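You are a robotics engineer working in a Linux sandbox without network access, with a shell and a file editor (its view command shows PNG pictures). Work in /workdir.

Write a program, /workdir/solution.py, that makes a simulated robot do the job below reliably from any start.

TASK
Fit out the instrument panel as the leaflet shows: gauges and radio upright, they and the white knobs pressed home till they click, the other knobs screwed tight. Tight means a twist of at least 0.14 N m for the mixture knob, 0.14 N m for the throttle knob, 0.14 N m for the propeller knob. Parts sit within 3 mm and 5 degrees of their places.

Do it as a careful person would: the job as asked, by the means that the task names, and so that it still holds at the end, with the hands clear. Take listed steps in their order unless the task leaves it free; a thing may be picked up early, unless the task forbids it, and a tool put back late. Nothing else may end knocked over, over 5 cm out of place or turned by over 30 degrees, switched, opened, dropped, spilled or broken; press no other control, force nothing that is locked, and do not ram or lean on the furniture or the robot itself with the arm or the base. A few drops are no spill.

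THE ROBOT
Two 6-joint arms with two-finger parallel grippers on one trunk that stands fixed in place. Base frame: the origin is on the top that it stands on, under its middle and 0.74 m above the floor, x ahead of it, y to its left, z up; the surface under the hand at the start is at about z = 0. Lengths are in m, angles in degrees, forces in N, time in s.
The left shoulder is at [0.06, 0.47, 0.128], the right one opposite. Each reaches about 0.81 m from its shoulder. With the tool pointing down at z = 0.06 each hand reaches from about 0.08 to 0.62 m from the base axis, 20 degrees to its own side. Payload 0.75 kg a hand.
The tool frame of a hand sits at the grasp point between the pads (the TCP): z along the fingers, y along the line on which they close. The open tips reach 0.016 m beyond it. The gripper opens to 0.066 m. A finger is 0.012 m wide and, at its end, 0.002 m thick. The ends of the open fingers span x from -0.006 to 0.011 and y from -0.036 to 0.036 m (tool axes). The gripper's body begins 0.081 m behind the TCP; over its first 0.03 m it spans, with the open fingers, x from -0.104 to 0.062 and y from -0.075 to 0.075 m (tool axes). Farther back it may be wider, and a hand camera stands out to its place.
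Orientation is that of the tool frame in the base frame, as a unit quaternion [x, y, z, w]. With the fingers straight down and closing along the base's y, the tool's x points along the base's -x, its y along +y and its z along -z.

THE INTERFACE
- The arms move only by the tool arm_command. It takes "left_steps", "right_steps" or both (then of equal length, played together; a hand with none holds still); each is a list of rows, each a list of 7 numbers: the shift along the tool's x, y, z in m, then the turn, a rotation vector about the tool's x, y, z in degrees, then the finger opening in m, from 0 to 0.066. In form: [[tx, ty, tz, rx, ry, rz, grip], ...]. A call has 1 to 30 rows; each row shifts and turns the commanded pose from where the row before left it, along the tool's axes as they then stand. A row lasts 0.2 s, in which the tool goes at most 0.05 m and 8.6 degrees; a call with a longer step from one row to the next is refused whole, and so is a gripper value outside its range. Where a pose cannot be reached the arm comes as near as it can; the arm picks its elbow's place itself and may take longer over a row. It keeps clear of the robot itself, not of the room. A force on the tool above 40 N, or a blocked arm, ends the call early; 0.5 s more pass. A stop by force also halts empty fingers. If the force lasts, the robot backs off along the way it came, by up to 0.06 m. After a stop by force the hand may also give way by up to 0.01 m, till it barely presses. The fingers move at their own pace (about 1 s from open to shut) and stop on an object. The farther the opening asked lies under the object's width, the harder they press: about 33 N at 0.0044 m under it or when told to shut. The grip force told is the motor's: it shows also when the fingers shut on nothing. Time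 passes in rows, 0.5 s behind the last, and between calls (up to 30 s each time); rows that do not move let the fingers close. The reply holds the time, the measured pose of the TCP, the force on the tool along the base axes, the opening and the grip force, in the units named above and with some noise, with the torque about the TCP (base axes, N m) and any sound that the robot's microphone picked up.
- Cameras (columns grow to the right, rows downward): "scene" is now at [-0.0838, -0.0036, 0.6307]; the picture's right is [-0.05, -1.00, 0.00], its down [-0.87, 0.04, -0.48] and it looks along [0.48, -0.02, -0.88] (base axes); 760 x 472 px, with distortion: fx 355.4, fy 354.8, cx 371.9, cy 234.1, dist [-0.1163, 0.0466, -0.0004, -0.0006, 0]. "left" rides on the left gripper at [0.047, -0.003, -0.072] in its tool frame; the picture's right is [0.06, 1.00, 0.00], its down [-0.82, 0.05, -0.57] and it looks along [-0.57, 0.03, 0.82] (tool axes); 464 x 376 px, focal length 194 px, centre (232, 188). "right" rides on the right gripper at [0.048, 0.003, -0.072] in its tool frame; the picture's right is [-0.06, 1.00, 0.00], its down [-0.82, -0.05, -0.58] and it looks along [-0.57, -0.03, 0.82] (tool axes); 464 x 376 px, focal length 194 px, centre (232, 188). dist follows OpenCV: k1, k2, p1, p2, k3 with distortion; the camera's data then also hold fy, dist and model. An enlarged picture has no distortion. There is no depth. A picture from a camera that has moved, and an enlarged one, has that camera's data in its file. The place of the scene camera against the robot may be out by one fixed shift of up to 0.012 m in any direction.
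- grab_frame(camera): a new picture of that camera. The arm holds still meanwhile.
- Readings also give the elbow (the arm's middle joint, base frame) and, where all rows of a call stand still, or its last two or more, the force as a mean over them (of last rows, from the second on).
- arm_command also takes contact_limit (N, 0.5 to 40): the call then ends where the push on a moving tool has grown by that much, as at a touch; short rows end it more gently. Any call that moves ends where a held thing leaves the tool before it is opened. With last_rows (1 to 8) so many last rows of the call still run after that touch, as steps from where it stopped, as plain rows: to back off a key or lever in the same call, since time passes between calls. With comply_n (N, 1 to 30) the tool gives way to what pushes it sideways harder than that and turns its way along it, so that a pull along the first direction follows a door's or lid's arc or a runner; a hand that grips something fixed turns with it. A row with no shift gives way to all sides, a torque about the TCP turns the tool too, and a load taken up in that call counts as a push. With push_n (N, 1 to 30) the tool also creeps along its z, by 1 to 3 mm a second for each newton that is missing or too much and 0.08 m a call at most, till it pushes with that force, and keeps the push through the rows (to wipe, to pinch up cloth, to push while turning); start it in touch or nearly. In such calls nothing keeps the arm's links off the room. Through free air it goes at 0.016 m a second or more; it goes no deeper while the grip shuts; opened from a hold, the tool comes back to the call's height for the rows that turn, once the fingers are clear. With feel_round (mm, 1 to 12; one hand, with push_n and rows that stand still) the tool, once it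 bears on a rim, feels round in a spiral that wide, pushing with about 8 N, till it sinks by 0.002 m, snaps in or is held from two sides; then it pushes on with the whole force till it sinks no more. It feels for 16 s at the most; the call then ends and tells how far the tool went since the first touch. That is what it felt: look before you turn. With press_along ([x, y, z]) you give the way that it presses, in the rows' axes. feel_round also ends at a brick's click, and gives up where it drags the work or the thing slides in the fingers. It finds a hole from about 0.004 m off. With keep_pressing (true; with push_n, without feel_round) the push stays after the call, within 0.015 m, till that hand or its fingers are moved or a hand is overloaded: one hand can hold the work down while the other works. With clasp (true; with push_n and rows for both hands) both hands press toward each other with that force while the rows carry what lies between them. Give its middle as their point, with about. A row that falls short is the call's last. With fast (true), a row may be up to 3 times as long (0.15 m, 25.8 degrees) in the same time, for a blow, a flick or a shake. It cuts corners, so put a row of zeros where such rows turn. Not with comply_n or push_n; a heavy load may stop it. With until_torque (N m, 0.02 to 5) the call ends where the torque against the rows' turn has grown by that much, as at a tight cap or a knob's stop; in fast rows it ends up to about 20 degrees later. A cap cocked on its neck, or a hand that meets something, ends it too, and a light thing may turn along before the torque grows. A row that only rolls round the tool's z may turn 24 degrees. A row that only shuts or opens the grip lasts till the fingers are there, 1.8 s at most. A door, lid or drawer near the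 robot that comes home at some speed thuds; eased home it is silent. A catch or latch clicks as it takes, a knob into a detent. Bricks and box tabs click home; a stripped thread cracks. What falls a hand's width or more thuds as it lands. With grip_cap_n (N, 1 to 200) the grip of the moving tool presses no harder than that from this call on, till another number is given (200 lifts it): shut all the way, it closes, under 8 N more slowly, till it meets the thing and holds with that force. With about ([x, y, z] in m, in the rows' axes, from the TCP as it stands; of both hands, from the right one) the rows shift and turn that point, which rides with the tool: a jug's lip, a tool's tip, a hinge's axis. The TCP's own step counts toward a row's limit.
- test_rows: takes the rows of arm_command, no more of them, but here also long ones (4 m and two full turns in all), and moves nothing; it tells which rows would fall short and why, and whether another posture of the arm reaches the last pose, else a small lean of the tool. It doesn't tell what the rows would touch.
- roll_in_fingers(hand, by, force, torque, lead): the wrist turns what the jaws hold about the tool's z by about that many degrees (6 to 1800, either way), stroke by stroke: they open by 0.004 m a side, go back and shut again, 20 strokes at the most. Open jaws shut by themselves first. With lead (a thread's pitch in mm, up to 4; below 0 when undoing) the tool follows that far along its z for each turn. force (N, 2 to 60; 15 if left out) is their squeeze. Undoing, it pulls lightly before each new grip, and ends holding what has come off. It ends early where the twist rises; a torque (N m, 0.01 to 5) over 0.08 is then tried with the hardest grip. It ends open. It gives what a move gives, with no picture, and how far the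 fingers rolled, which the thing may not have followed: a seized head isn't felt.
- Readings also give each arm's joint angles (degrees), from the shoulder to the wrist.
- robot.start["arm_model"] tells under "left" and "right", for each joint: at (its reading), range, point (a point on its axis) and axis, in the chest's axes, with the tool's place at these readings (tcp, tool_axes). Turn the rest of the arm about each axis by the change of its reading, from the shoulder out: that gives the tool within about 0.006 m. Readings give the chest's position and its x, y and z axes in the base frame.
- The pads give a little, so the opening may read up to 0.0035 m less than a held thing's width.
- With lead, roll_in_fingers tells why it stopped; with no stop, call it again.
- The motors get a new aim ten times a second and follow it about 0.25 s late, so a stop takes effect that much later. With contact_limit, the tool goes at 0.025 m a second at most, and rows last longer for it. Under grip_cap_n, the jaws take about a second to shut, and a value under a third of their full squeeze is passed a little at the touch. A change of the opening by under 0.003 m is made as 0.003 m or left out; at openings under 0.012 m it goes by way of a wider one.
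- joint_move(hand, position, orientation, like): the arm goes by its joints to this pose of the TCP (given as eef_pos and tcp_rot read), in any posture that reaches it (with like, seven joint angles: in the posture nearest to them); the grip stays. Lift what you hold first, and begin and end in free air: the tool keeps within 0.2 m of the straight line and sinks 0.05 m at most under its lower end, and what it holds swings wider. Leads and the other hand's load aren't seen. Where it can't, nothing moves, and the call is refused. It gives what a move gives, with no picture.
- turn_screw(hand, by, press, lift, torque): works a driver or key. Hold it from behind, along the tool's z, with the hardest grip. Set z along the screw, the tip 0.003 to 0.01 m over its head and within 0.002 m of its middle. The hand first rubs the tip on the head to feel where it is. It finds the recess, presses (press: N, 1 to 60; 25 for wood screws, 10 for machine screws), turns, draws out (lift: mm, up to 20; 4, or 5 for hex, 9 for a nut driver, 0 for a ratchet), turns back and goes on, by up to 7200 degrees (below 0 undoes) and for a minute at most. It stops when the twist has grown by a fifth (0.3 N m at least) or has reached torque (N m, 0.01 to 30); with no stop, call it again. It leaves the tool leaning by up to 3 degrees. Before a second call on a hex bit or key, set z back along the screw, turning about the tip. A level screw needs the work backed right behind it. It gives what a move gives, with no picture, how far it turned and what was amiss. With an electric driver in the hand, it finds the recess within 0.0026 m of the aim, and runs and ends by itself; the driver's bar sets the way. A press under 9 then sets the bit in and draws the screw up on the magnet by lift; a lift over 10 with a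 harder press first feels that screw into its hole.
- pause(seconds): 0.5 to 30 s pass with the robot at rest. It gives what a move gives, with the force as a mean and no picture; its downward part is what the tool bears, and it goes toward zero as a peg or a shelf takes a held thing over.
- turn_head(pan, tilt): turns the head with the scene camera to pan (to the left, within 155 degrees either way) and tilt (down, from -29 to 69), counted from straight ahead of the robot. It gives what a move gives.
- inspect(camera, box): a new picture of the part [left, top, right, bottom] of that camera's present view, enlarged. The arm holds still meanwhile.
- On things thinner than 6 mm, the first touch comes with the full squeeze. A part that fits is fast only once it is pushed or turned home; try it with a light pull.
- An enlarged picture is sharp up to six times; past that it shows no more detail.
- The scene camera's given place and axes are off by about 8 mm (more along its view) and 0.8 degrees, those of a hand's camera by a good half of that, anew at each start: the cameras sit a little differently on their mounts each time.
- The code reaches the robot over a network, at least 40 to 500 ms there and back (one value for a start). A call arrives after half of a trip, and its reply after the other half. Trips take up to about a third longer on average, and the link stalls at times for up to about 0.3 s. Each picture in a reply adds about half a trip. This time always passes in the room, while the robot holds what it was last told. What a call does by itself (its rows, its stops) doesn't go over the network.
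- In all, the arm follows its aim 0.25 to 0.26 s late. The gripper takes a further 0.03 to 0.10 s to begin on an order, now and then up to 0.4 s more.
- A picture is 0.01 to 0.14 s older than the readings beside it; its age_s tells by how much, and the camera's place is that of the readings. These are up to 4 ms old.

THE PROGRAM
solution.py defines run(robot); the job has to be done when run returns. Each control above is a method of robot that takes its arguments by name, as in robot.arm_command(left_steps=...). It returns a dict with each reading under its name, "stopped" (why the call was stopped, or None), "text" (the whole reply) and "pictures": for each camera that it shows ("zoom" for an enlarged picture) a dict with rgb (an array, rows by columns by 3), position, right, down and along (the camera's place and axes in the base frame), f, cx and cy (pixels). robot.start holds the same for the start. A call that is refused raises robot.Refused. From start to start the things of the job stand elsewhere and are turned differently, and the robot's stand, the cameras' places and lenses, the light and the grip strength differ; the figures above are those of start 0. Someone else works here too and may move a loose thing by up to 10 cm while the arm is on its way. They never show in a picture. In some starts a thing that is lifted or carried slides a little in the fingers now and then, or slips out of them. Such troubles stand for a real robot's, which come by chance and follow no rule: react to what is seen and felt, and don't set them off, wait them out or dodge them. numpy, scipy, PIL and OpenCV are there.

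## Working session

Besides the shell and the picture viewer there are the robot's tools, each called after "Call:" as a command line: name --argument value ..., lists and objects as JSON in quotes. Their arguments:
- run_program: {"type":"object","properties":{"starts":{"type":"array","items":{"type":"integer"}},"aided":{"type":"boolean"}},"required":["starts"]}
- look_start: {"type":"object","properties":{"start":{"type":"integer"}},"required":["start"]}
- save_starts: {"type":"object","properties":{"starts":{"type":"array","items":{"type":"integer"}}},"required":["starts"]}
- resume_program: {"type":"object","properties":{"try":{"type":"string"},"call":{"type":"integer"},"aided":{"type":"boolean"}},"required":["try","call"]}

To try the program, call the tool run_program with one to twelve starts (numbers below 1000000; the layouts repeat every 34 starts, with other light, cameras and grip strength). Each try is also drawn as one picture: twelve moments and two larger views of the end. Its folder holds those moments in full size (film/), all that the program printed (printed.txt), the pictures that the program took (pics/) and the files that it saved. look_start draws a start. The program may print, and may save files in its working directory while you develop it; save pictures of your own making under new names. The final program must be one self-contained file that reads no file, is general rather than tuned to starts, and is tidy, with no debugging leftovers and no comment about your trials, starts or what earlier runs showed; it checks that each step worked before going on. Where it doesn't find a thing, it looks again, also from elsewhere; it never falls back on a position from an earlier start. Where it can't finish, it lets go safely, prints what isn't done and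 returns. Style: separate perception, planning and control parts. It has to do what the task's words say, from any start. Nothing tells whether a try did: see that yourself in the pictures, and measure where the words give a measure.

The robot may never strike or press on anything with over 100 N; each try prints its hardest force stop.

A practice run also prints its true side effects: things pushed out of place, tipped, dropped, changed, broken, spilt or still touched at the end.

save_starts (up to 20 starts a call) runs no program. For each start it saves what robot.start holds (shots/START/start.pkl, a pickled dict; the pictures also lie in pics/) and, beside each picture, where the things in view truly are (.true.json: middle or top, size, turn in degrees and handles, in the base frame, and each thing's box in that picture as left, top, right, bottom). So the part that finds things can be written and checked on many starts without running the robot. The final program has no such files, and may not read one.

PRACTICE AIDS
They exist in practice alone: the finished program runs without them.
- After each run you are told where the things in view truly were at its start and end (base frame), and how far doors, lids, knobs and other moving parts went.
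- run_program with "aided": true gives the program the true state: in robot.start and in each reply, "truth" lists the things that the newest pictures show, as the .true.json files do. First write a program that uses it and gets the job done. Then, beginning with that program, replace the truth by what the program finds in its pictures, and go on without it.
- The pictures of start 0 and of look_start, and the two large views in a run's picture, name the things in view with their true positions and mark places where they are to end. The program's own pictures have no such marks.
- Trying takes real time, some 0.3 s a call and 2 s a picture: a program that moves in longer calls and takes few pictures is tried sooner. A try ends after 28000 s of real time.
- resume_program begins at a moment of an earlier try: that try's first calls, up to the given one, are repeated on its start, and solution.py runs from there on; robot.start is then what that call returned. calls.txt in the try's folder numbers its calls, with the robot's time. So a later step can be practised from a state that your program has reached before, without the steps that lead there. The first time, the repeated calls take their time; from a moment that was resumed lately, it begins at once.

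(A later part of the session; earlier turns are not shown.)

```bash
cd /workdir/src; wc -l *.py | tail -20; cat 75_carry.py
```

```text
    15 00_head.py
    87 10_geometry.py
   289 20_sight.py
   306 30_things.py
   124 35_finding.py
    69 40_kinematics.py
    46 45_calibration.py
   243 50_planning.py
   198 60_arm.py
    30 65_head.py
   110 70_scout.py
   263 75_carry.py
    54 80_job.py
   182 90_sheet.py
  2016 total
class Carry:
    """One leg with one part, from picking it up to letting go of it."""

    # Sideways offsets at which a part is offered again when it does not go in.
    OFFSETS = [(0, 0), (0, 0), (0.001, 0), (-0.001, 0), (0, 0.001), (0, -0.001)]

    def __init__(self, part, leg, scout, planner):
        self.part, self.leg, self.scout, self.planner = part, leg, scout, planner
        self.arm, self.grasp, self.bench = leg.arm, leg.grasp, scout.bench
        self.held = None  # The part's pose in the tool's frame.
        self.clicked = False

    def run(self):
        where = self.leg.start
        try:
            self.pick_up()
            where = self.leg.end
            if not self.leg.ends_home:
                self.put_down(self.leg.end)
            elif isinstance(self.part, ScrewKnob):
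                self.screw_on()
            else:
                self.snap_in()
        except Trouble:
            self.planner.avoid(self.leg.arm, where @ self.grasp.frame)
            with contextlib.suppress(Trouble):
                self.give_up()
            raise

    def measure(self, frames, reach, spread):
        """The part's pose near the first of some frames that fits well, from an enlarged picture."""
        sight, fits = self.arm.look(self.part.corners(frames[0], 0.004 + reach)), []
        for frame in frames:
            fits.append(self.part.measure([sight], frame, reach, spread))
            if fits[-1].share > 0.85:
                break
        fit = max(fits, key=lambda fit: fit.agreeing * fit.share)
        if not self.part.is_shown_by(fit):
            raise Trouble(f"the {self.part.name} is not where the hand expects it")
        return fit.frame

    def pick_up(self):
        arm, part, grasp = self.arm, self.part, self.grasp
        arm.grip = grasp.opening
        self.scout.bring(arm, arm.calibration.lifted(self.leg.start @ grasp.frame, Planner.LIFT))
        try:
            part.frame = self.measure([self.leg.start], 0.006, part.doubt(self.leg.start, 0.004, 3))
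            arm.glide(arm.calibration.lifted(part.frame @ grasp.frame, 0.022))
            part.frame = self.measure([part.frame], 0.003, part.doubt(part.frame, 0.0015, 1))
        except Trouble:
            part.decoys.append(part.frame)
            part.frame = None
            raise
        arm.glide(part.frame @ grasp.frame, 0.01)
        if all(arm.settle(part.frame @ grasp.frame, 0.0008, 3, (0, 0, Hand.TIP)) > 0.004 for _ in range(2)):
            raise Trouble(f"the fingers do not get round the {part.name}")
        self.held, part.frame = inverse(arm.tool) @ part.frame, None
        arm.set_grip(0)
        self.regauge()
        arm.rise(Planner.LIFT)
        self.regauge()

    def check_grip(self):
        if not -0.0052 < self.arm.opening - self.grasp.width < 0.004:
            self.held, self.part.frame = None, None
            raise Trouble(f"the fingers do not hold the {self.part.name}")

    def regauge(self):
        """Measure how the part sits in the fingers now; it may have slid, or swung about their closing line."""
        self.check_grip()
        pads = shift(z=Hand.TIP - 0.005)
        swings = [pads @ turn(Y, angle) @ inverse(pads) for angle in (0, 7, -7, 15, -15, 25, -25)]
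        frame = self.measure([self.arm.tool @ swing @ self.held for swing in swings], 0.005, self.part.loose_doubt)
        self.held = inverse(self.arm.tool) @ frame

    def tool_for(self, frame, above=0.0):
        """The tool's pose that has the held part at that height over a frame."""
        goal = shift(z=above) @ frame @ inverse(self.held)
        if self.arm.kinematics.ease(self.arm.calibration.joints(goal)) < -4:
            raise Trouble(f"the {self.part.name} has turned too far in the fingers")
        return goal

    def carry_over(self, frame, above):
        solids = self.bench.obstacles(self.part) + [Bench.CLUTTER]
        self.arm.travel(self.arm.calibration.lifted(self.tool_for(frame), above), solids, self.part.corners(self.held))
        self.regauge()

    def let_go(self):
        arm = self.arm
        self.part.frame, self.held = arm.tool @ self.held, None
        arm.relax()
        arm.set_grip(self.grasp.opening, grip_cap_n=200)
        arm.rise(Planner.LIFT)
        arm.reset_aim()

    def put_down(self, place):
        self.carry_over(place, 0.05)
        self.arm.glide(self.tool_for(place, 0.008))
        self.regauge()
        self.arm.glide(self.tool_for(place, -0.002), 0.004)
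        self.let_go()
        self.part.frame = place

    def line_up(self, offset):
        """Hold the part just over its hole or shaft; gives its home as seen from here."""
        arm, part = self.arm, self.part
        on_panel = inverse(self.bench.panel.frame) @ self.leg.end
        if lean_of(self.grasp.frame @ self.held) > part.MOST_PIVOT:
            raise Trouble(f"the {part.name} has swung in the fingers")
        arm.glide(self.tool_for(self.leg.end, part.entry + 0.005), 0.008)
        for _ in range(2):
            home = self.scout.panel_seen_by(arm, part.solids(arm.tool @ self.held)) @ shift(*offset) @ on_panel
            arm.settle(self.tool_for(home, part.entry + 0.004), 0.0005, point=self.foot)
            self.regauge()
            if np.linalg.norm((placed(arm.tool, self.foot) - home[:3, 3])[:2]) < 0.0007:
                break
        return home

    @property
    def foot(self):
        """The middle of the held part's underside, in the tool's frame."""
        return placed(self.held, -self.part.height * Z)

    def lies_below(self, height, home):
        """Whether the held part is upright and less than so high over its home. In touch it is not always seen well."""
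        self.check_grip()
        with contextlib.suppress(Trouble):
            self.regauge()
        frame = self.arm.tool @ self.held
        return (frame - home)[2, 3] < height and lean_of(frame) < 6

    def enters(self, home):
        """Lower the part into its hole or onto its shaft, feeling round if it lands on the rim."""
        inside = self.part.entry - 0.003
        self.arm.nudge(self.tool_for(home, self.part.entry - 0.007), self.foot)
        if self.lies_below(inside, home):
            return True
        if lean_of(self.arm.tool @ self.held) < 6:
            self.arm.feel_round()
        return self.lies_below(inside, home)

    def offer(self, goes_on):
        """Offer the part at its place until a test says that it is on; gives its home."""
        self.carry_over(self.leg.end, self.part.entry + 0.02)
        self.arm.heard.clear()
        for offset in self.OFFSETS:
            home = self.line_up(offset)
            if goes_on(home):
                return home
            self.arm.rise(0.014)
            self.regauge()
        raise Trouble(f"the {self.part.name} does not go on")

    def snap_in(self):
        home = self.offer(self.enters)
        if not self.has_clicked():
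            self.arm.glide(self.tool_for(home, -0.001), 0.006)
        self.press_till_click((10, 17, 24))
        self.let_go()
        self.part.fitted = True
        for _ in range(4):
            if self.sits_home():
                return
            self.press_on_face()
        if not self.sits_home():
            raise Trouble(f"the {self.part.name} does not click home")

    def has_clicked(self):
        self.clicked |= any("snap" in sound or "click" in sound for sound in self.arm.heard)
        return self.clicked

    def press_till_click(self, forces):
        here = self.arm.q.copy()
        for force in forces:
            if not self.has_clicked():
                self.arm.press(here, force)

    def sits_home(self):
        """Whether the part has clicked and is seen at its place."""
        home = self.scout.panel_seen_by(self.arm) @ inverse(self.bench.panel.frame) @ self.leg.end
        self.part.frame = self.measure([home], 0.005, self.part.loose_doubt)
        distance, angle = gap(self.part.frame, home)
        return self.has_clicked() and distance < 0.003 and angle < 4

    def press_on_face(self):
        """Press the part with the shut fingertips of the hand that stands best for it."""
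        arm, touch = self.planner.presser(self.part)
        self.planner.avoid(arm, touch)
        self.arm, arm.grip = arm, 0.0
        arm.heard.clear()
        self.scout.bring(arm, arm.calibration.lifted(touch, 0.03))
        touch = self.scout.panel_seen_by(arm) @ inverse(self.bench.panel.frame) @ touch
        proud = max(0.0, self.part.frame[2, 3] - self.leg.end[2, 3])
        arm.glide(shift(z=proud + 0.008) @ touch)
        arm.settle(shift(z=proud + 0.007) @ touch, point=(0, 0, Hand.TIP))
        arm.glide(shift(z=-0.003) @ touch, 0.004)
        self.press_till_click((17, 25, 33, 41, 48))
        arm.relax()
        arm.rise(0.05)
        arm.set_grip(0.04)
        arm.reset_aim()

    def screw_on(self):
        home = self.offer(self.thread_catches)
        self.part.fitted = True
        tight = self.run_down(home)
        self.let_go()
        if not tight:
            raise Trouble(f"the {self.part.name} does not get tight")

    def thread_catches(self, home):
        """Press the knob on, turn it and try it with a light pull."""
        arm = self.arm
        arm.nudge(self.tool_for(home, -0.005), self.foot)
        arm.twist(160, until_torque=0.15)
        arm.glide(shift(z=0.009) @ arm.tool, 0.003)
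        return self.lies_below(0.004, home)

    def run_down(self, home):
        """Turn the knob stroke by stroke with a light grip, then firmly against its stop. True once it is tight."""
        arm, sunk = self.arm, 0.0
        arm.relax()
        for _ in range(16):
            self.regrip(home, sunk, -160, 15)
            start = arm.twist_angle
            at_stop = not arm.twist(160, until_torque=0.12)
            sunk += ScrewKnob.PITCH * (arm.twist_angle - start) / 360
            if at_stop:
                self.regrip(home, sunk, min(arm.twist_angle, 120), 200)
                if not arm.twist(arm.twist_angle + 14, 0.5, until_torque=0.3) and "torque" in arm.stopped:
                    return True
        return False

    def regrip(self, home, sunk, angle, squeeze):
        """Open the fingers, roll them to an angle, centre them on the knob and shut them again."""
        arm = self.arm
        arm.set_grip(self.grasp.width + 0.011)
        arm.twist(angle)
        goal = swung(arm.tool, -Z)
        goal[:3, 3] = placed(home, self.grasp.frame[:3, 3]) - sunk * Z
        arm.settle(goal, 0.0015, 2)
        arm.set_grip(0, grip_cap_n=squeeze)
        self.held = inverse(arm.tool) @ home @ shift(z=-sunk)
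        self.check_grip()

    def give_up(self):
        """After trouble: stand what is held on the table, and take the hand clear."""
        arm, part = self.arm, self.part
        arm.relax()
        if self.held is not None and arm.opening > self.grasp.width - 0.0052 and not part.fitted:
            arm.rise(max(0.0, 0.1 - part.corners(arm.tool @ self.held)[:, 2].min()))
            arm.reset_aim()
            part.frame = arm.tool @ self.held
            place = self.planner.place_for(part, arm, replace(self.grasp, frame=inverse(self.held)))
            if place is not None:
                arm.travel(self.tool_for(place, 0.05), self.bench.obstacles(part), part.corners(self.held))
                arm.glide(self.tool_for(place, -0.002), 0.008)
            self.let_go()
            part.frame = place
        else:
            arm.set_grip(self.grasp.opening, grip_cap_n=200)
            arm.rise(max(0.0, 0.12 - arm.tool[2, 3]))
            arm.reset_aim()
```

```bash
cd /workdir/src; cat 80_job.py
```

```text
class Job:
    TRIES = 10

    def __init__(self, robot):
        self.robot = robot
        self.arms = [Arm(robot, hand) for hand in ("left", "right")]
        self.bench = Bench([arm.kinematics.shoulder for arm in self.arms])
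        self.scout = Scout(robot, self.arms, self.bench)
        self.planner = Planner(self.bench, self.arms)

    def prepare(self):
        for arm in self.arms:
            arm.reset_aim()
        self.scout.find_fixtures()
        self.scout.survey()
        for arm in self.arms:
            self.scout.calibrate(arm)

    def fit(self, part):
        """Carry a part leg by leg until it is home. Gives what is amiss, or None."""
        if isinstance(part, PushKnob) and not any(other.fitted for other in self.bench.parts if other.name == "radio"):
            return "the radio is not in"
        amiss = "it does not stay where it is put"
        for _ in range(self.TRIES):
            try:
                self.scout.locate(part)
                leg = self.planner.next_leg(part)
                if leg is None:
                    part.frame = None
                    raise Trouble(f"no hand can take the {part.name}")
                Carry(part, leg, self.scout, self.planner).run()
                amiss = None if part.fitted else amiss
            except Trouble as trouble:
                amiss = str(trouble)
                print("Trouble:", amiss)
            if part.fitted:
                break
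        return amiss

    def work(self):
        try:
            self.prepare()
        except Trouble as trouble:
            print("Nothing is done:", trouble)
            return
        for part in self.bench.parts:
            amiss = self.fit(part)
            print(f"Not done: the {part.name}: {amiss}" if amiss else f"Fitted the {part.name}")
        with contextlib.suppress(Trouble):
            self.scout.park()


def run(robot):
    Job(robot).work()
```

```bash
cd /workdir/src; cat 00_head.py 10_geometry.py 30_things.py
```

```text
"""Fit out the instrument panel: six gauges, the radio, two white knobs and three screw knobs.

Perception finds the panel and the parts with the scene camera and measures them with the hand cameras.
Planning picks an arm, a grasp and a free path. Control moves the soft arms and seats each part.
"""
import base64
import contextlib
import itertools
import math
from dataclasses import dataclass, replace

import cv2
import numpy as np
from scipy.optimize import least_squares
from scipy.spatial.transform import Rotation
# ======================================================================================
# Geometry: poses are 4 x 4 matrices, lengths metres, angles degrees unless said otherwise
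# ======================================================================================

X, Y, Z = np.eye(3)


def pose(xyz=(0, 0, 0), rotvec=(0, 0, 0)):
    """Pose from a position and a rotation vector in radians."""
    result = np.eye(4)
    result[:3, :3] = cv2.Rodrigues(np.array(rotvec, float))[0]
    result[:3, 3] = xyz
    return result


def shift(x=0.0, y=0.0, z=0.0):
    return pose((x, y, z))


def turn(axis, degrees):
    return pose(rotvec=np.multiply(axis, math.radians(degrees)))


def inverse(frame):
    result = np.eye(4)
    result[:3, :3] = frame[:3, :3].T
    result[:3, 3] = -frame[:3, :3].T @ frame[:3, 3]
    return result


def placed(frame, points):
    """Points of a frame, expressed in the frame's parent."""
    return np.asarray(points, float) @ frame[:3, :3].T + frame[:3, 3]


def six(frame):
    """Position and rotation vector (radians) of a pose as one vector."""
    return np.r_[frame[:3, 3], Rotation.from_matrix(frame[:3, :3]).as_rotvec()]


def unit(vector):
    return np.asarray(vector, float) / max(np.linalg.norm(vector), 1e-12)


def wrapped(degrees):
    return (degrees + 180.0) % 360.0 - 180.0


def yaw_of(frame):
    return math.degrees(math.atan2(frame[1, 0], frame[0, 0]))


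def angle_between(a, b):
    return math.degrees(math.acos(np.clip(unit(a) @ unit(b), -1, 1)))


def lean_of(frame):
    """Angle between a frame's z axis and the vertical."""
    return angle_between(frame[:3, 2], Z)


def upright(xyz, yaw=0.0):
    return pose(xyz, (0, 0, math.radians(yaw)))


def swung(frame, z_axis):
    """The frame turned the shortest way about its origin until its z lies along z_axis."""
    result = turn(unit(np.cross(frame[:3, 2], z_axis)), angle_between(frame[:3, 2], z_axis)) @ frame
    result[:3, 3] = frame[:3, 3]
    return result


def gap(a, b):
    """Distance and angle between two poses."""
    difference = six(inverse(a) @ b)
    return np.linalg.norm(difference[:3]), math.degrees(np.linalg.norm(difference[3:]))


def between(start, end, step):
    """Poses on the straight way from start to end, at most step metres and 300 step degrees apart."""
    distance, angle = gap(start, end)
    change = six(inverse(start) @ end)
    count = 1 + int(max(distance, angle / 300) / step)
    return [start @ pose(change[:3] * k / count, change[3:] * k / count) for k in range(1, count + 1)]


FINGERS_DOWN = turn(Y, 180)
# ======================================================================================
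# Perception: what the things look like and what room they take
# ======================================================================================

# Mixes of red, green and blue in which black and grey things stand out.
BLACK, GREY = np.array([-0.4, -0.4, -0.2]), np.array([-0.8, -0.3, 0.6])


def ring(radius, z, count=24):
    angles = np.linspace(0, 2 * np.pi, count, endpoint=False)
    return np.c_[radius * np.cos(angles), radius * np.sin(angles), np.full(count, z)]


@dataclass
class Solid:
    """A box or a cylinder about the origin of a frame."""
    frame: np.ndarray
    half: tuple
    is_round: bool = False

    def at(self, frame):
        return Solid(frame @ self.frame, self.half, self.is_round)

    def corners(self, margin=0.0):
        x, y, z = np.add(self.half, margin)
        if self.is_round:
            return placed(self.frame, np.r_[ring(x, -z, 12), ring(x, z, 12)])
        return placed(self.frame, list(itertools.product((-x, x), (-y, y), (-z, z))))

    def bevelled(self, bevel):
        """The corners of the box with its edges bevelled."""
        signs = np.array(list(itertools.product((-1, 1), repeat=3)))
        return placed(self.frame, np.concatenate([signs * (self.half - bevel * (1 - axis)) for axis in np.eye(3)]))

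    def distance(self, points):
        local = np.abs(placed(inverse(self.frame), points))
        if self.is_round:
            beyond = np.stack([np.hypot(local[..., 0], local[..., 1]), local[..., 2]], -1) - self.half[1:]
        else:
            beyond = local - self.half
        return np.linalg.norm(np.maximum(beyond, 0), axis=-1) + np.minimum(beyond.max(-1), 0)


def box(width, depth, bottom, top, x=0.0, y=0.0):
    return Solid(shift(x, y, (bottom + top) / 2), (width / 2, depth / 2, (top - bottom) / 2))


def post(radius, bottom, top, x=0.0, y=0.0):
    return Solid(shift(x, y, (bottom + top) / 2), (radius, radius, (top - bottom) / 2), True)


def rod(radius, start, end):
    length = np.linalg.norm(end - start)
    return Solid(swung(pose((start + end) / 2), end - start), (radius, radius, length / 2 + radius / 2), True)


class Panel:
    """The panel's frame lies at the middle of its top: x to the right and y up, as its labels read."""

    HEIGHT, WIDTH, DEPTH = 0.051, 0.330, 0.235
    HOLE, SLOT = (0.0457, 0.0457), (0.1007, 0.0267)
    SHAFT_TOP = 0.0305
    # Name: the place's x and y, its label's y and width.
    PLACES = {
        "airspeed": (-0.118, 0.076, 0.041, 0.040), "horizon": (-0.042, 0.076, 0.041, 0.038),
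        "altitude": (0.034, 0.076, 0.041, 0.038), "turn": (-0.118, -0.002, -0.037, 0.024),
        "heading": (-0.042, -0.002, -0.037, 0.038), "climb": (0.034, -0.002, -0.037, 0.028),
        "radio": (-0.042, -0.078, -0.1055, 0.028), "throttle": (0.122, 0.074, 0.047, 0.042),
        "propeller": (0.122, 0.004, -0.023, 0.046), "mixture": (0.122, -0.066, -0.093, 0.038)}

    def __init__(self):
        self.frame = None
        self.words, self.letters = [], []
        for index, (x, _, y, width) in enumerate(self.PLACES.values()):
            artwork = Artwork(144 * (index % 6), 144 + 42 * (index // 6), 144, 42)
            self.words.append(Print(artwork, (x, y, 0), [(0, 0, width + 0.002, 0.014)]))
            self.letters.append(Print(artwork, (x, y, 0), [(k * width / 3, 0, width / 3 + 0.002, 0.013)
                                                           for k in (-1, 0, 1)]))

    @classmethod
    def place(cls, name, z=0.0):
        return shift(*cls.PLACES[name][:2], z)

    def solids(self):
        shafts = [post(0.005, 0, self.SHAFT_TOP, *self.PLACES[name][:2]) for name in list(self.PLACES)[7:]]
        return [solid.at(self.frame) for solid in (box(self.WIDTH, self.DEPTH, -self.HEIGHT, 0),
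                                                   box(self.WIDTH + 0.044, 0.026, -self.HEIGHT, -0.042), *shafts)]

    def measure(self, sights, frame, reach, spread):
        if reach > 0.003:
            frame = fit_pose(sights, frame, self.words, (reach, reach / 3), spread).frame
        return fit_pose(sights, frame, self.letters, (0.002, 0.001), spread)


class Hand:
    """The gripper in its tool frame."""

    TIP = 0.016
    OPEN = 0.066
    # Corners of the finger on the +y side, y counted from its pad.
    FINGER = np.array([(0.008, 0, TIP), (-0.002, 0, TIP), (0.008, 0.002, TIP), (-0.002, 0.002, TIP),
                       (0.019, 0.006, -0.036), (-0.022, 0.006, -0.036), (0.019, 0.025, -0.036),
                       (-0.018, 0.025, -0.036)])
    ROOT = np.array(list(itertools.product((-0.028, 0.028), (0.006, 0.036), (-0.036, -0.085))))
    BODY = [box(0.075, 0.15, -0.13, -0.081, x=-0.002), box(0.07, 0.05, -0.135, -0.081, x=-0.07),
            box(0.026, 0.026, -0.095, -0.062, x=0.05)]
    TIP_EDGES = np.array([[(0.0154, 0.0179, -0.0196), (0.0084, 0.0025, 0.0152)],
                          [(0.007, 0, 0.0159), (-0.0008, 0, 0.016)],
                          [(-0.0016, 0.0001, 0.0142), (-0.0136, 0.0035, -0.0166)]])

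    @staticmethod
    def both_sides(points, opening):
        return [(points + (0, opening / 2, 0)) * (1, side, 1) for side in (-1, 1)]

    @classmethod
    def fingers(cls, opening):
        """The convex pieces that hide things from the hand's camera."""
        root = cls.ROOT * (1, 1, 0) + (0, 0, -0.04)
        return cls.both_sides(cls.FINGER, opening) + cls.both_sides(np.r_[root, root * (0.7, 1, 1.5)], opening)

    @classmethod
    def tips(cls, opening):
        left, right = cls.both_sides(cls.TIP_EDGES, opening)
        return Edges(BLACK, 25, np.r_[left, right[:, ::-1]])

    @classmethod
    def skin(cls, opening):
        """Points spread over the gripper, for judging its clearance."""
        finger = np.concatenate([cls.FINGER[:4] * (1 - t) + cls.FINGER[4:] * t for t in (0, 0.15, 0.3, 0.5, 0.75, 1)])
        finger = np.r_[finger, (finger[0::2] + finger[1::2]) / 2, cls.ROOT]
        grid = np.array(list(itertools.product((-1, 0, 1), (-1, -0.5, 0, 0.5, 1), (-1, 1))))
        return np.concatenate(cls.both_sides(finger, opening) + [placed(s.frame, grid * s.half) for s in cls.BODY])


@dataclass
class Grasp:
    """A tool pose in a part's frame, the width that the fingers hold there and their opening on the way in."""
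    frame: np.ndarray
    width: float
    opening: float
    tilt: float
    rights: bool = False  # It can take the part off its side and stand it face up.


def pinch(point, yaw, tilt, width, pad_middle=0.003, rights=False):
    """The grasp with the middle of the fingertips at a point, turned and then tipped about their closing line."""
    frame = upright(point, yaw) @ FINGERS_DOWN @ turn(Y, tilt) @ shift(-pad_middle, 0, -Hand.TIP)
    return Grasp(frame, width, min(width + 0.014, Hand.OPEN), tilt, rights)


class Part:
    """A loose part. Its frame lies at the middle of its face, with z out of the face.

    Its home is a pose on the panel; entry is how far above that it first meets its hole or shaft.
    """

    TILTS = (0, 12, -12, 24, -24, 35)
    SPINS = (0,)
    LEAST_SHARE = 0.4
    # The most that the hand may lean while it fits the part, and that the part may turn in the fingers.
    MOST_TILT, MOST_PIVOT = 35, 12
    loose_doubt = (0.003, 0.003, 0.003, 3, 3, 3)

    def __init__(self, name, height, shape, features, home, entry):
        self.name, self.height, self.shape, self.features = name, height, shape, features
        self.home, self.entry = home, entry
        self.standing = shift(z=height)
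        self.frame = None
        self.fitted = False
        self.decoys = []  # Places where it seemed to lie, but the hand did not find it.

    def solids(self, frame=None):
        return [solid.at(self.frame if frame is None else frame) for solid in self.shape]

    def corners(self, frame=None, margin=0.0):
        return np.concatenate([solid.corners(margin) for solid in self.solids(frame)])

    def awkwardness(self, twist):
        """What speaks against fitting the part with the last joint at this angle."""
        return 0.005 * abs(twist)

    def doubt(self, frame, metres, degrees):
        """How far a part that rests on something may lie from this frame, along the frame's axes."""
        up = np.abs(frame[2, :3])
        return np.r_[metres * (1 - up) + 0.001 * up, degrees * up ** 4 * (len(self.SPINS) == 1) + 0.2]

    def is_shown_by(self, fit):
        return fit.agreeing >= 3 and fit.share >= self.LEAST_SHARE

    def measure(self, sights, frame, reach, spread):
        """The best fit near a frame; where it is poor, fits from some frames round about are tried as well."""
        reaches = [r for r in (reach, reach / 2, reach / 4) if r > 0.001] + [0.001, 0.001]
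        best = fit_pose(sights, frame, self.features, reaches, spread)
        steps = np.diag(np.r_[spread[:3], np.radians(spread[3:])])[np.r_[spread] > (0.0015,) * 3 + (1.5,) * 3]
        for step in [sign * step for step in steps[::-1] for sign in (2, -2)]:
            if best.share < 0.8:
                other = fit_pose(sights, frame @ pose(step[:3], step[3:]), self.features, reaches, spread)
                best = other if other.agreeing > best.agreeing else best
        return best


class Gauge(Part):
    HEIGHTS = {"airspeed": 0.033, "horizon": 0.045, "altitude": 0.039, "turn": 0.036, "heading": 0.042, "climb": 0.030}
    WIDTH, BEZEL = 0.054, 0.0115

    def __init__(self, name):
        height = self.HEIGHTS[name]
        self.dial = Artwork(144 * list(self.HEIGHTS).index(name), 0, 144, 144)
        steps = (-0.0162, -0.0054, 0.0054, 0.0162)
        tiles = [(x, y, 0.016, 0.016) for x in steps for y in steps if math.hypot(x, y) < 0.02]
        shape = [box(self.WIDTH, self.WIDTH, -self.BEZEL, 0), box(0.045, 0.045, -height, 0)]
        super().__init__(name + " gauge", height, shape, [Print(self.dial, (0, 0, 0), tiles)],
                         Panel.place(name, self.BEZEL), height - self.BEZEL)

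    def grasps(self, frame):
        return [pinch((0, 0, -0.007), yaw, tilt, self.WIDTH) for yaw in range(0, 360, 90) for tilt in self.TILTS]

    def search(self, sight, centre, extent):
        return [artwork_match(sight, centre + self.height * Z, extent, self.dial, 0.042)]


class Radio(Part):
    BEZEL, SHAFT, SHAFTS = 0.010, 0.010, (-0.040, 0.040)
    lying = shift(z=0.0182) @ turn(X, 80.5)

    def __init__(self):
        bezel, case = box(0.110, 0.034, -self.BEZEL, 0), box(0.100, 0.026, -0.036, -self.BEZEL)
        shafts = [post(0.003, 0, self.SHAFT, x) for x in self.SHAFTS]
        self.face = Artwork(864, 0, 144, 84)
        digits = [(x, 0.003, 0.012, 0.015) for x in (-0.0125, -0.004, 0.004, 0.0125)]
        words = [(x, -0.0105, 0.012, 0.007) for x in (-0.0157, -0.0012, 0.0145)]
        features = [Print(self.face, (0, 0, 0.00085), digits), Print(self.face, (0, 0, 0.0004), words),
                    Outline(BLACK, 12, bezel.bevelled(0.001), case), Outline(GREY, 12, case.bevelled(0.001), bezel)]
        super().__init__("radio", 0.036, [bezel, case, *shafts], features,
                         Panel.place("radio", self.BEZEL), 0.036 - self.BEZEL)

    def grasps(self, frame):
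        """Standing, it is held by its bezel; lying, by a shaft to be stood up or by face and back to be moved."""
        if lean_of(frame) < 45:
            return [pinch((0, 0, -0.0055), yaw, tilt, 0.034) for yaw in (0, 180) for tilt in self.TILTS]
        grasps = [pinch((x, -0.004, 0.0048), 90, tilt, 0.006, rights=True)
                  for x in self.SHAFTS for tilt in (32, 40, 48)]
        for yaw, tilt in itertools.product((0, 180), self.TILTS):
            grasps.append(pinch((0, 0, 0), yaw, tilt, self.height))
            grasps[-1].frame = shift(0, 0.002, -0.018) @ turn(X, -90) @ grasps[-1].frame
        return grasps

    def search(self, sight, centre, extent):
        body = np.concatenate([solid.corners() for solid in self.shape[:2]])
        along = np.linspace(-0.045, 0.045, 7)[:, None] * X
        tops = [(along * 1.15 + (0, 0.017, -0.005), "jet", 0.3), (along + (0, 0.013, -0.026), "jet", -0.3)]
        postures = [turn(Z, yaw) @ self.lying for yaw in range(0, 360, 10)]
        lying = silhouette_matches(sight, centre, extent, postures, "any", body, tops)[:1]
        return [*lying, artwork_match(sight, centre + self.height * Z, extent, self.face, 0.034)]


class Knob(Part):
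    SPINS = tuple(range(0, 360, 30))
    LEAST_SHARE = 0.62
    MOST_TILT = 0
    BEST_TWISTS = (-90, 90)
    loose_doubt = (0.002, 0.002, 0.001, 1, 1, 0.01)

    def __init__(self, name, colour, height, profile, home, entry):
        """The profile is radius and z of the top's rim, of the shoulder and of the side's lower end."""
        top, shoulder, foot = (ring(radius, z, 32) for radius, z in profile)
        self.colour, self.radius, self.body = colour, profile[1][0], np.r_[top, shoulder, foot]
        outline = Outline(None, 8, self.body, inner=(np.r_[top, shoulder], top))
        super().__init__(name + " knob", height, [post(self.radius, -height, 0)], [outline], home, entry)

    def awkwardness(self, twist):
        """The hand strays most along the arm; fingers that close that way keep the knob from swinging."""
        return 0.07 * np.clip(min(abs(twist - best) for best in self.BEST_TWISTS) - 15, 0, 75)

    def grasps(self, frame):
        return [pinch((0, 0, -0.0115 + abs(tilt) / 15000), 0, tilt, 2 * self.radius, 0) for tilt in self.TILTS]

    def search(self, sight, centre, extent):
        return silhouette_matches(sight, centre, extent, [self.standing], self.colour, self.body[::3])


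class PushKnob(Knob):
    def __init__(self, name, x):
        home = Panel.place("radio", Radio.BEZEL + 0.016) @ shift(x)
        profile = (0.00805, 0), (0.00955, -0.0016), (0.0095, -0.0144)
        super().__init__(name, "white", 0.0144, profile, home, Radio.SHAFT - 0.0015)


class ScrewKnob(Knob):
    """Its home is where the thread catches it."""

    PITCH = 0.001
    MOST_PIVOT = 4
    BEST_TWISTS = (-90,)

    def __init__(self, name, colour):
        home = Panel.place(name, Panel.SHAFT_TOP + 0.0185)
        profile = (0.01085, 0), (0.01385, -0.0038), (0.01385, -0.0154)
        super().__init__(name, colour, 0.020, profile, home, 0.002)


def kit():
    """The parts in the leaflet's order."""
    return [*(Gauge(name) for name in Gauge.HEIGHTS), Radio(),
            *(PushKnob(name, x) for name, x in zip(("volume", "tuning"), Radio.SHAFTS)),
            ScrewKnob("mixture", "red"), ScrewKnob("propeller", "blue"), ScrewKnob("throttle", "black")]
```

```bash
cd /workdir/src; cat 60_arm.py 65_head.py 70_scout.py
```

```text
# ======================================================================================
# Control: one soft arm
# ======================================================================================

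class Trouble(Exception):
    """A step did not go as planned."""


class Arm:
    """Moves one arm in world poses. Friction makes each joint trail its aim, so the aim leads by as much."""

    STIFFNESS = np.radians([43, 265, 227, 10.4, 37, 10.4])
    # For fine moves: how far an aim must turn back before its joint does, and the least turn worth making.
    SLACK = np.array([0.25, 0, 0.6, 0, 0.35, 0.28])
    LEAST_TURN = np.array([0.025, np.inf, 0.12, np.inf, 0.07, 0.35])

    def __init__(self, robot, hand):
        self.robot, self.hand = robot, hand
        self.kinematics = Kinematics(robot.start, hand)
        self.calibration = Calibration(self.kinematics, hand)
        self.heard = []
        self.note(robot.start)
        mounted = self.kinematics.forward(self.q) @ self.calibration.mount
        self.picture_shift = pose(mounted[:3, 3] - robot.start["pictures"][hand]["position"])
        self.aim = self.q.copy()
        self.grip = Hand.OPEN
        self.way = np.ones(6)
        self.learnt_lead = np.zeros((2, 6))

    def note(self, reply):
        read = pose(reply[self.hand + "_eef_pos"], Rotation.from_quat(reply[self.hand + "_tcp_rot"]).as_rotvec())
        self.q = self.kinematics.solve(read)
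        self.opening = reply[self.hand + "_grip_width"]
        self.posture = list(reply[self.hand + "_joint angles"])
        self.stopped = reply.get("stopped")
        self.heard += [str(reply["heard"])] if "heard" in reply else []

    @property
    def tool(self):
        return self.calibration.tool(self.q)

    def solids(self):
        elbow, wrist, tool = self.kinematics.chain(self.q)
        return [rod(0.065, self.kinematics.shoulder, elbow), rod(0.05, elbow, wrist), rod(0.1, wrist, tool[:3, 3])]

    def look(self, at=None):
        """A picture from the hand's camera; with points to look at, enlarged to them."""
        if at is None:
            picture = self.robot.grab_frame(camera=self.hand)["pictures"][self.hand]
        else:
            whole = Sight(self.robot.start["pictures"][self.hand], self.tool @ self.calibration.camera_on_tool())
            picture = enlarged(self.robot, self.hand, whole, at)
        self.q = self.kinematics.solve(self.picture_shift @ camera_pose(picture) @ inverse(self.calibration.mount))
        tool = self.tool
        fingers = [placed(tool, piece) for piece in Hand.fingers(self.opening)]
        return Sight(picture, tool @ self.calibration.camera_on_tool(), fingers)

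    def lead(self, q, way):
        """Degrees by which the aim must lead each joint while it moves the given way."""
        reach = np.linalg.norm((self.kinematics.chain(q)[1] - self.kinematics.shoulder)[:2])
        rising = np.array([0.2, 0.85 - 2.2 * reach, 0.2, 0.15, 0.3, 0.2]) + self.learnt_lead[0]
        falling = np.array([-0.2, 0.15 - 5.6 * reach, -0.7, -0.15, -0.4, -0.25]) + self.learnt_lead[1]
        return np.where(way > 0, rising, falling)

    def reset_aim(self):
        """Make the robot's aim known again, in free air."""
        aim = self.q + (self.lead(self.q, np.ones(6)) + self.lead(self.q, -np.ones(6))) / 2
        tool = self.kinematics.forward(aim)
        try:
            self.note(self.robot.joint_move(hand=self.hand, position=tool[:3, 3].tolist(), like=self.posture,
                                            orientation=Rotation.from_matrix(tool[:3, :3]).as_quat().tolist()))
            self.aim = aim
        except self.robot.Refused:
            print(f"The {self.hand} arm keeps its old aim")

    def command(self, rows, **options):
        try:
            self.note(self.robot.arm_command(**{self.hand + "_steps": rows}, **options))
        except self.robot.Refused as refusal:
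            raise Trouble(f"a move of the {self.hand} arm was refused: {refusal}") from refusal

    def send(self, aims):
        """Run through joint aims, a row each. False if the robot stopped early."""
        rows, before = [], self.kinematics.forward(self.aim)
        for start, end in zip([self.aim, *aims], aims):
            distance, angle = gap(self.kinematics.forward(start), self.kinematics.forward(end))
            for q in np.linspace(start, end, 2 + int(max(distance / 0.046, angle / 8.2)))[1:]:
                after = self.kinematics.forward(q)
                step = six(inverse(before) @ after)
                rows.append([*step[:3].tolist(), *np.degrees(step[3:]).tolist(), self.grip])
                before = after
        self.aim = aims[-1]
        for first in range(0, len(rows), 30):
            self.command(rows[first:first + 30])
            if self.stopped:
                self.aim = self.q.copy()
                return False
        return True

    def follow(self, path, retries=3):
        """Move through joint postures, a row each.

        With the elbow nearly straight, its friction alone can read as a force that stops the arm; it then goes on slower.
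        """
        aims = []
        for before, q in zip([self.q, *path], path):
            self.way = np.where(np.abs(q - before) > 0.05, np.sign(q - before), self.way)
            aims.append(np.clip(q + self.lead(q, self.way), *(self.kinematics.limits + (2, -2)).T))
        moved = self.way * (path[-1] - self.q) > 1.0
        if not self.send(aims):
            if not retries or self.kinematics.bend(self.q) > 40:
                return False
            rest = path[np.abs(path - self.q).max(1).argmin():]
            return self.follow([q for a, b in zip([self.q, *rest], rest) for q in ((a + b) / 2, b)], retries - 1)
        surprise = np.clip(self.aim - self.q - self.lead(self.q, self.way), -0.5, 0.5) * moved
        self.learnt_lead[(self.way < 0).astype(int), np.arange(6)] += 0.3 * surprise
        return True

    def glide(self, goal, step=0.02):
        """Move the tool along a straight line."""
        frames = [self.calibration.lifted(frame, 0) for frame in between(self.tool, goal, step)[:-1]] + [goal]
        return self.follow([self.calibration.joints(frame) for frame in frames])

    def nudge(self, goal, point=(0, 0, 0)):
        """Make a short move with the joints that stick least, so that a point of the tool gets to its place."""
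        def miss(q):
            tool = self.calibration.tool(q)
            return np.r_[(placed(goal, point) - placed(tool, point)) / (0.0003, 0.0003, 0.001),
                         np.degrees(six(goal @ inverse(tool))[3:]) / (2, 2, 0.3)]

        slopes = np.array([miss(self.q) - miss(self.q + 0.01 * axis) for axis in np.eye(6)]).T / 0.01
        change = np.full(6, 1e3)
        for _ in range(2):
            change = np.linalg.lstsq(slopes * (np.abs(change) > self.LEAST_TURN), miss(self.q), rcond=1e-9)[0]
        way = np.where(np.abs(change) > 1e-6, np.sign(change), self.way)
        start, self.way = self.aim + self.SLACK * (way - self.way) / 2, way
        aims = np.linspace(start, start + change, 2 + int(gap(self.tool, goal)[0] / 0.004))[1:]
        return self.send([*aims, aims[-1]])

    def settle(self, goal, tolerance=0.001, tries=4, point=(0, 0, 0)):
        """Nudge till the point is that near its place, or three times that in height; gives the distance left."""
        for count in range(tries + 1):
            miss = placed(goal, point) - placed(self.tool, point)
            spin = math.degrees(six(goal @ inverse(self.tool))[5])
            if count == tries or np.linalg.norm(miss * (1, 1, 0.35)) < tolerance and abs(spin) < 0.7:
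                return np.linalg.norm(miss)
            self.nudge(goal, point)

    def set_grip(self, opening, **options):
        self.grip = float(opening)
        self.command([[0.0] * 6 + [self.grip]] * 2, **options)

    def travel(self, goal, solids, load=np.zeros((0, 3))):
        """Move through free air to a pose; load is the corners of what is held, in the tool's frame."""
        path = route(self, self.calibration.joints(goal), max(self.opening, self.grip), solids, load)
        if path is None:
            raise Trouble(f"the {self.hand} arm has no free way")
        if not self.follow(path):
            raise Trouble(f"the {self.hand} arm was stopped: {self.stopped}")
        if gap(self.tool, goal)[0] > 0.012:
            self.reset_aim()
            self.glide(goal)

    def rise(self, height):
        return self.glide(self.calibration.lifted(self.tool, height))

    def press(self, q, force):
        """Press straight down from a posture with so many newtons."""
        torques = self.kinematics.torques(q, -force * Z)
        self.way = np.where(np.abs(torques) > 0.5, np.sign(torques), self.way)
        self.send([q + self.lead(q, self.way) * (np.abs(torques) > 0.5) + torques / self.STIFFNESS])

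    def feel_round(self):
        """Let the robot seek the hole under what the hand holds."""
        self.command([[0.0] * 6 + [self.grip]] * 3, push_n=12, feel_round=4, press_along=(-self.tool[2, :3]).tolist())
        self.aim = self.q.copy()

    def relax(self):
        """Stop pushing against what the tool touches; a stop has done that already."""
        if not self.stopped:
            self.send([self.q + self.lead(self.q, self.way) / 2])

    def twist(self, angle, step=23.0, **options):
        """Roll the tool about its z until its last joint stands at that angle. False if it stopped early."""
        before, by = self.q, angle - self.kinematics.sense * self.aim[5]
        count = math.ceil(abs(by) / step) or 1
        self.command([[0.0] * 5 + [by / count, self.grip]] * count, **options)
        self.way[5] = math.copysign(1, self.kinematics.sense * by)
        if self.stopped:
            self.aim = np.r_[before[:5], self.q[5]]
            self.way[1:3] = 1
        else:
            self.aim = np.r_[self.aim[:5], self.kinematics.sense * angle]
        return not self.stopped

    @property
    def twist_angle(self):
        return self.kinematics.sense * self.q[5]
class Head:
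    """The scene camera, whose pose is put right by the panel's known height and size."""

    def __init__(self, robot):
        self.robot = robot
        self.error = np.eye(4)
        self.whole = None

    def sight(self, picture):
        return Sight(picture, camera_pose(picture) @ self.error)

    def face(self, pan, tilt=58):
        self.robot.turn_head(pan=pan, tilt=tilt)
        self.whole = self.sight(self.robot.grab_frame(camera="scene")["pictures"]["scene"])
        return self.whole

    def look(self, at):
        return self.sight(enlarged(self.robot, "scene", self.whole, at))

    def level_by(self, panel_frame):
        """Correct the camera so that the panel, as it was seen, lies level at its height; gives that pose."""
        camera = self.whole.frame
        seen = inverse(camera) @ panel_frame
        true_panel = swung(panel_frame, Z)
        true_camera = true_panel @ inverse(seen)
        true_panel[:2, 3] += camera[:2, 3] - true_camera[:2, 3]
        true_panel[2, 3] = Panel.HEIGHT
        self.whole.frame = true_panel @ inverse(seen)
        self.error = self.error @ inverse(camera) @ self.whole.frame
        return true_panel
# ======================================================================================
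# Control: looking round, handling the parts, and the job as a whole
# ======================================================================================

class Scout:
    """Takes the cameras where they can see, and keeps the bench's knowledge fresh."""

    PATCHES = [(np.array([x, y, 0.0]), (0.36, 0.5)) for x in (0.12, 0.47) for y in (-0.44, 0, 0.44)]

    def __init__(self, robot, arms, bench):
        self.head, self.arms, self.bench = Head(robot), arms, bench
        bench.panel.frame = find_panel(self.head.sight(robot.start["pictures"]["scene"]))

    def park(self, but=None):
        for arm in self.arms:
            aside = shift(0.27, math.copysign(0.5, arm.kinematics.shoulder[1]), 0.3) @ FINGERS_DOWN
            if arm is not but and gap(arm.tool, aside)[0] > 0.05:
                arm.travel(aside, self.bench.obstacles() + [Bench.CLUTTER])

    def bring(self, arm, goal):
        """Take an empty hand to a pose, with the other arm out of the way."""
        self.park(but=arm)
        arm.travel(goal, self.bench.obstacles() + [Bench.CLUTTER])

    def find_fixtures(self):
        self.park()
        panel, spread = self.bench.panel, (0.01, 0.01, 0.015, 1, 1, 3)
        for pan in (0, 15, -15):
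            whole = self.head.face(pan)
            panel.frame = find_panel(whole)
            fit = panel.measure([self.head.look(panel.solids()[0].corners(0.02))], panel.frame, 0.015, spread)
            if fit.agreeing >= 15:
                panel.frame = self.head.level_by(fit.frame)
                score, foot = find_leaflet(whole)
                if score > 0.3:
                    self.bench.set_leaflet(foot)
                    return
        raise Trouble("the panel and the leaflet were not both found")

    def calibrate(self, arm):
        """Learn the arm's errors from views of the panel with the wrist in different postures."""
        panel, calibration, shoulder = self.bench.panel, arm.calibration, arm.kinematics.shoulder
        for twist, tilt in ((0, 0), (90, -20), (90, 20), (-90, 20), (-90, -20), (45, 10), (-45, 10), (0, 20)):
            for aside in np.arange(0, 0.2, 0.02):
                target = panel.frame[:3, 3] + math.copysign(aside, shoulder[1]) * Y
                bearing = math.degrees(math.atan2(*(target - shoulder)[1::-1]))
                tool = view_pose(arm, target, 0.19, bearing + twist, tilt)
                q = calibration.joints(tool)
                if arm.kinematics.ease(q) > 9 and clearance(arm, [q], Hand.OPEN, self.bench.obstacles()) > 0.02:
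                    with contextlib.suppress(Trouble):
                        self.bring(arm, tool)
                        self.learn_from_view(arm)
                    break
            if len(calibration.panel_views) == 5:
                break
        if len(calibration.panel_views) < 3:
            raise Trouble(f"the {arm.hand} hand's camera does not see the panel")

    def learn_from_view(self, arm):
        panel, calibration, sight = self.bench.panel, arm.calibration, arm.look()
        fit = panel.measure([sight], panel.frame, 0.03 if calibration.panel_views else 0.05,
                            (0.015, 0.015, 0.008, 3, 3, 3))
        if fit.agreeing >= 8 and fit.share > 0.7:
            sight.clear[:] = 1
            tips = fit_pose([sight], arm.tool, [Hand.tips(arm.opening)], (0.008, 0.003, 0.001), (0.005,) * 3 + (1,) * 3)
            calibration.panel_views.append((arm.q, *calibration.weighed(sight, fit)))
            calibration.tip_views.append(calibration.weighed(sight, tips))
            calibration.learn(panel.frame)

    def survey(self):
        """Find the loose parts anew with the scene camera."""
        self.park()
        self.head.face(0)
        views = [(self.head.look(box(*extent, 0, 0.05).at(pose(centre)).corners()), centre, extent)
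                 for centre, extent in self.PATCHES]
        loose = [part for part in self.bench.parts if not part.fitted]
        for part in loose:
            part.frame = None
        arms = [solid for arm in self.arms for solid in arm.solids()]
        for part in loose:
            part.frame = find_part(part, views, self.bench.solids() + arms)

    def sweep(self, part):
        """Look for a part with the hands' cameras, first where the panel hides the table from the head."""
        panel = self.bench.panel.frame
        behind = [placed(panel, (x, Panel.DEPTH / 2 + 0.03, -Panel.HEIGHT)) for x in (0.11, 0, -0.11)]
        elsewhere = [np.array([x, y, 0]) for y in (-0.56, -0.34, -0.12, 0.12, 0.34, 0.56) for x in (0.1, 0.3, 0.5)]
        for target in behind + elsewhere:
            view = good_view(self.arms, target, self.bench.obstacles())
            if view:
                self.bring(*view)
                sight = view[0].look()
                for missing in self.bench.parts:
                    if missing.frame is None:
                        missing.frame = find_part(missing, [(sight, target, (0.28, 0.28))], self.bench.solids())
                if part.frame is not None:
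                    return
        raise Trouble(f"the {part.name} is nowhere to be seen")

    def locate(self, part):
        if part.frame is None:
            self.survey()
        if part.frame is None:
            self.sweep(part)

    def panel_seen_by(self, arm, load=()):
        """The panel's pose as this hand's camera has it from here, which cancels the arm's own error."""
        sight, panel = arm.look(), self.bench.panel
        sight.hide([solid for part in self.bench.parts if part.fitted for solid in part.solids()] + list(load))
        return panel.measure([sight], panel.frame, 0.002, (0.001,) * 3 + (0.15,) * 3).frame
```

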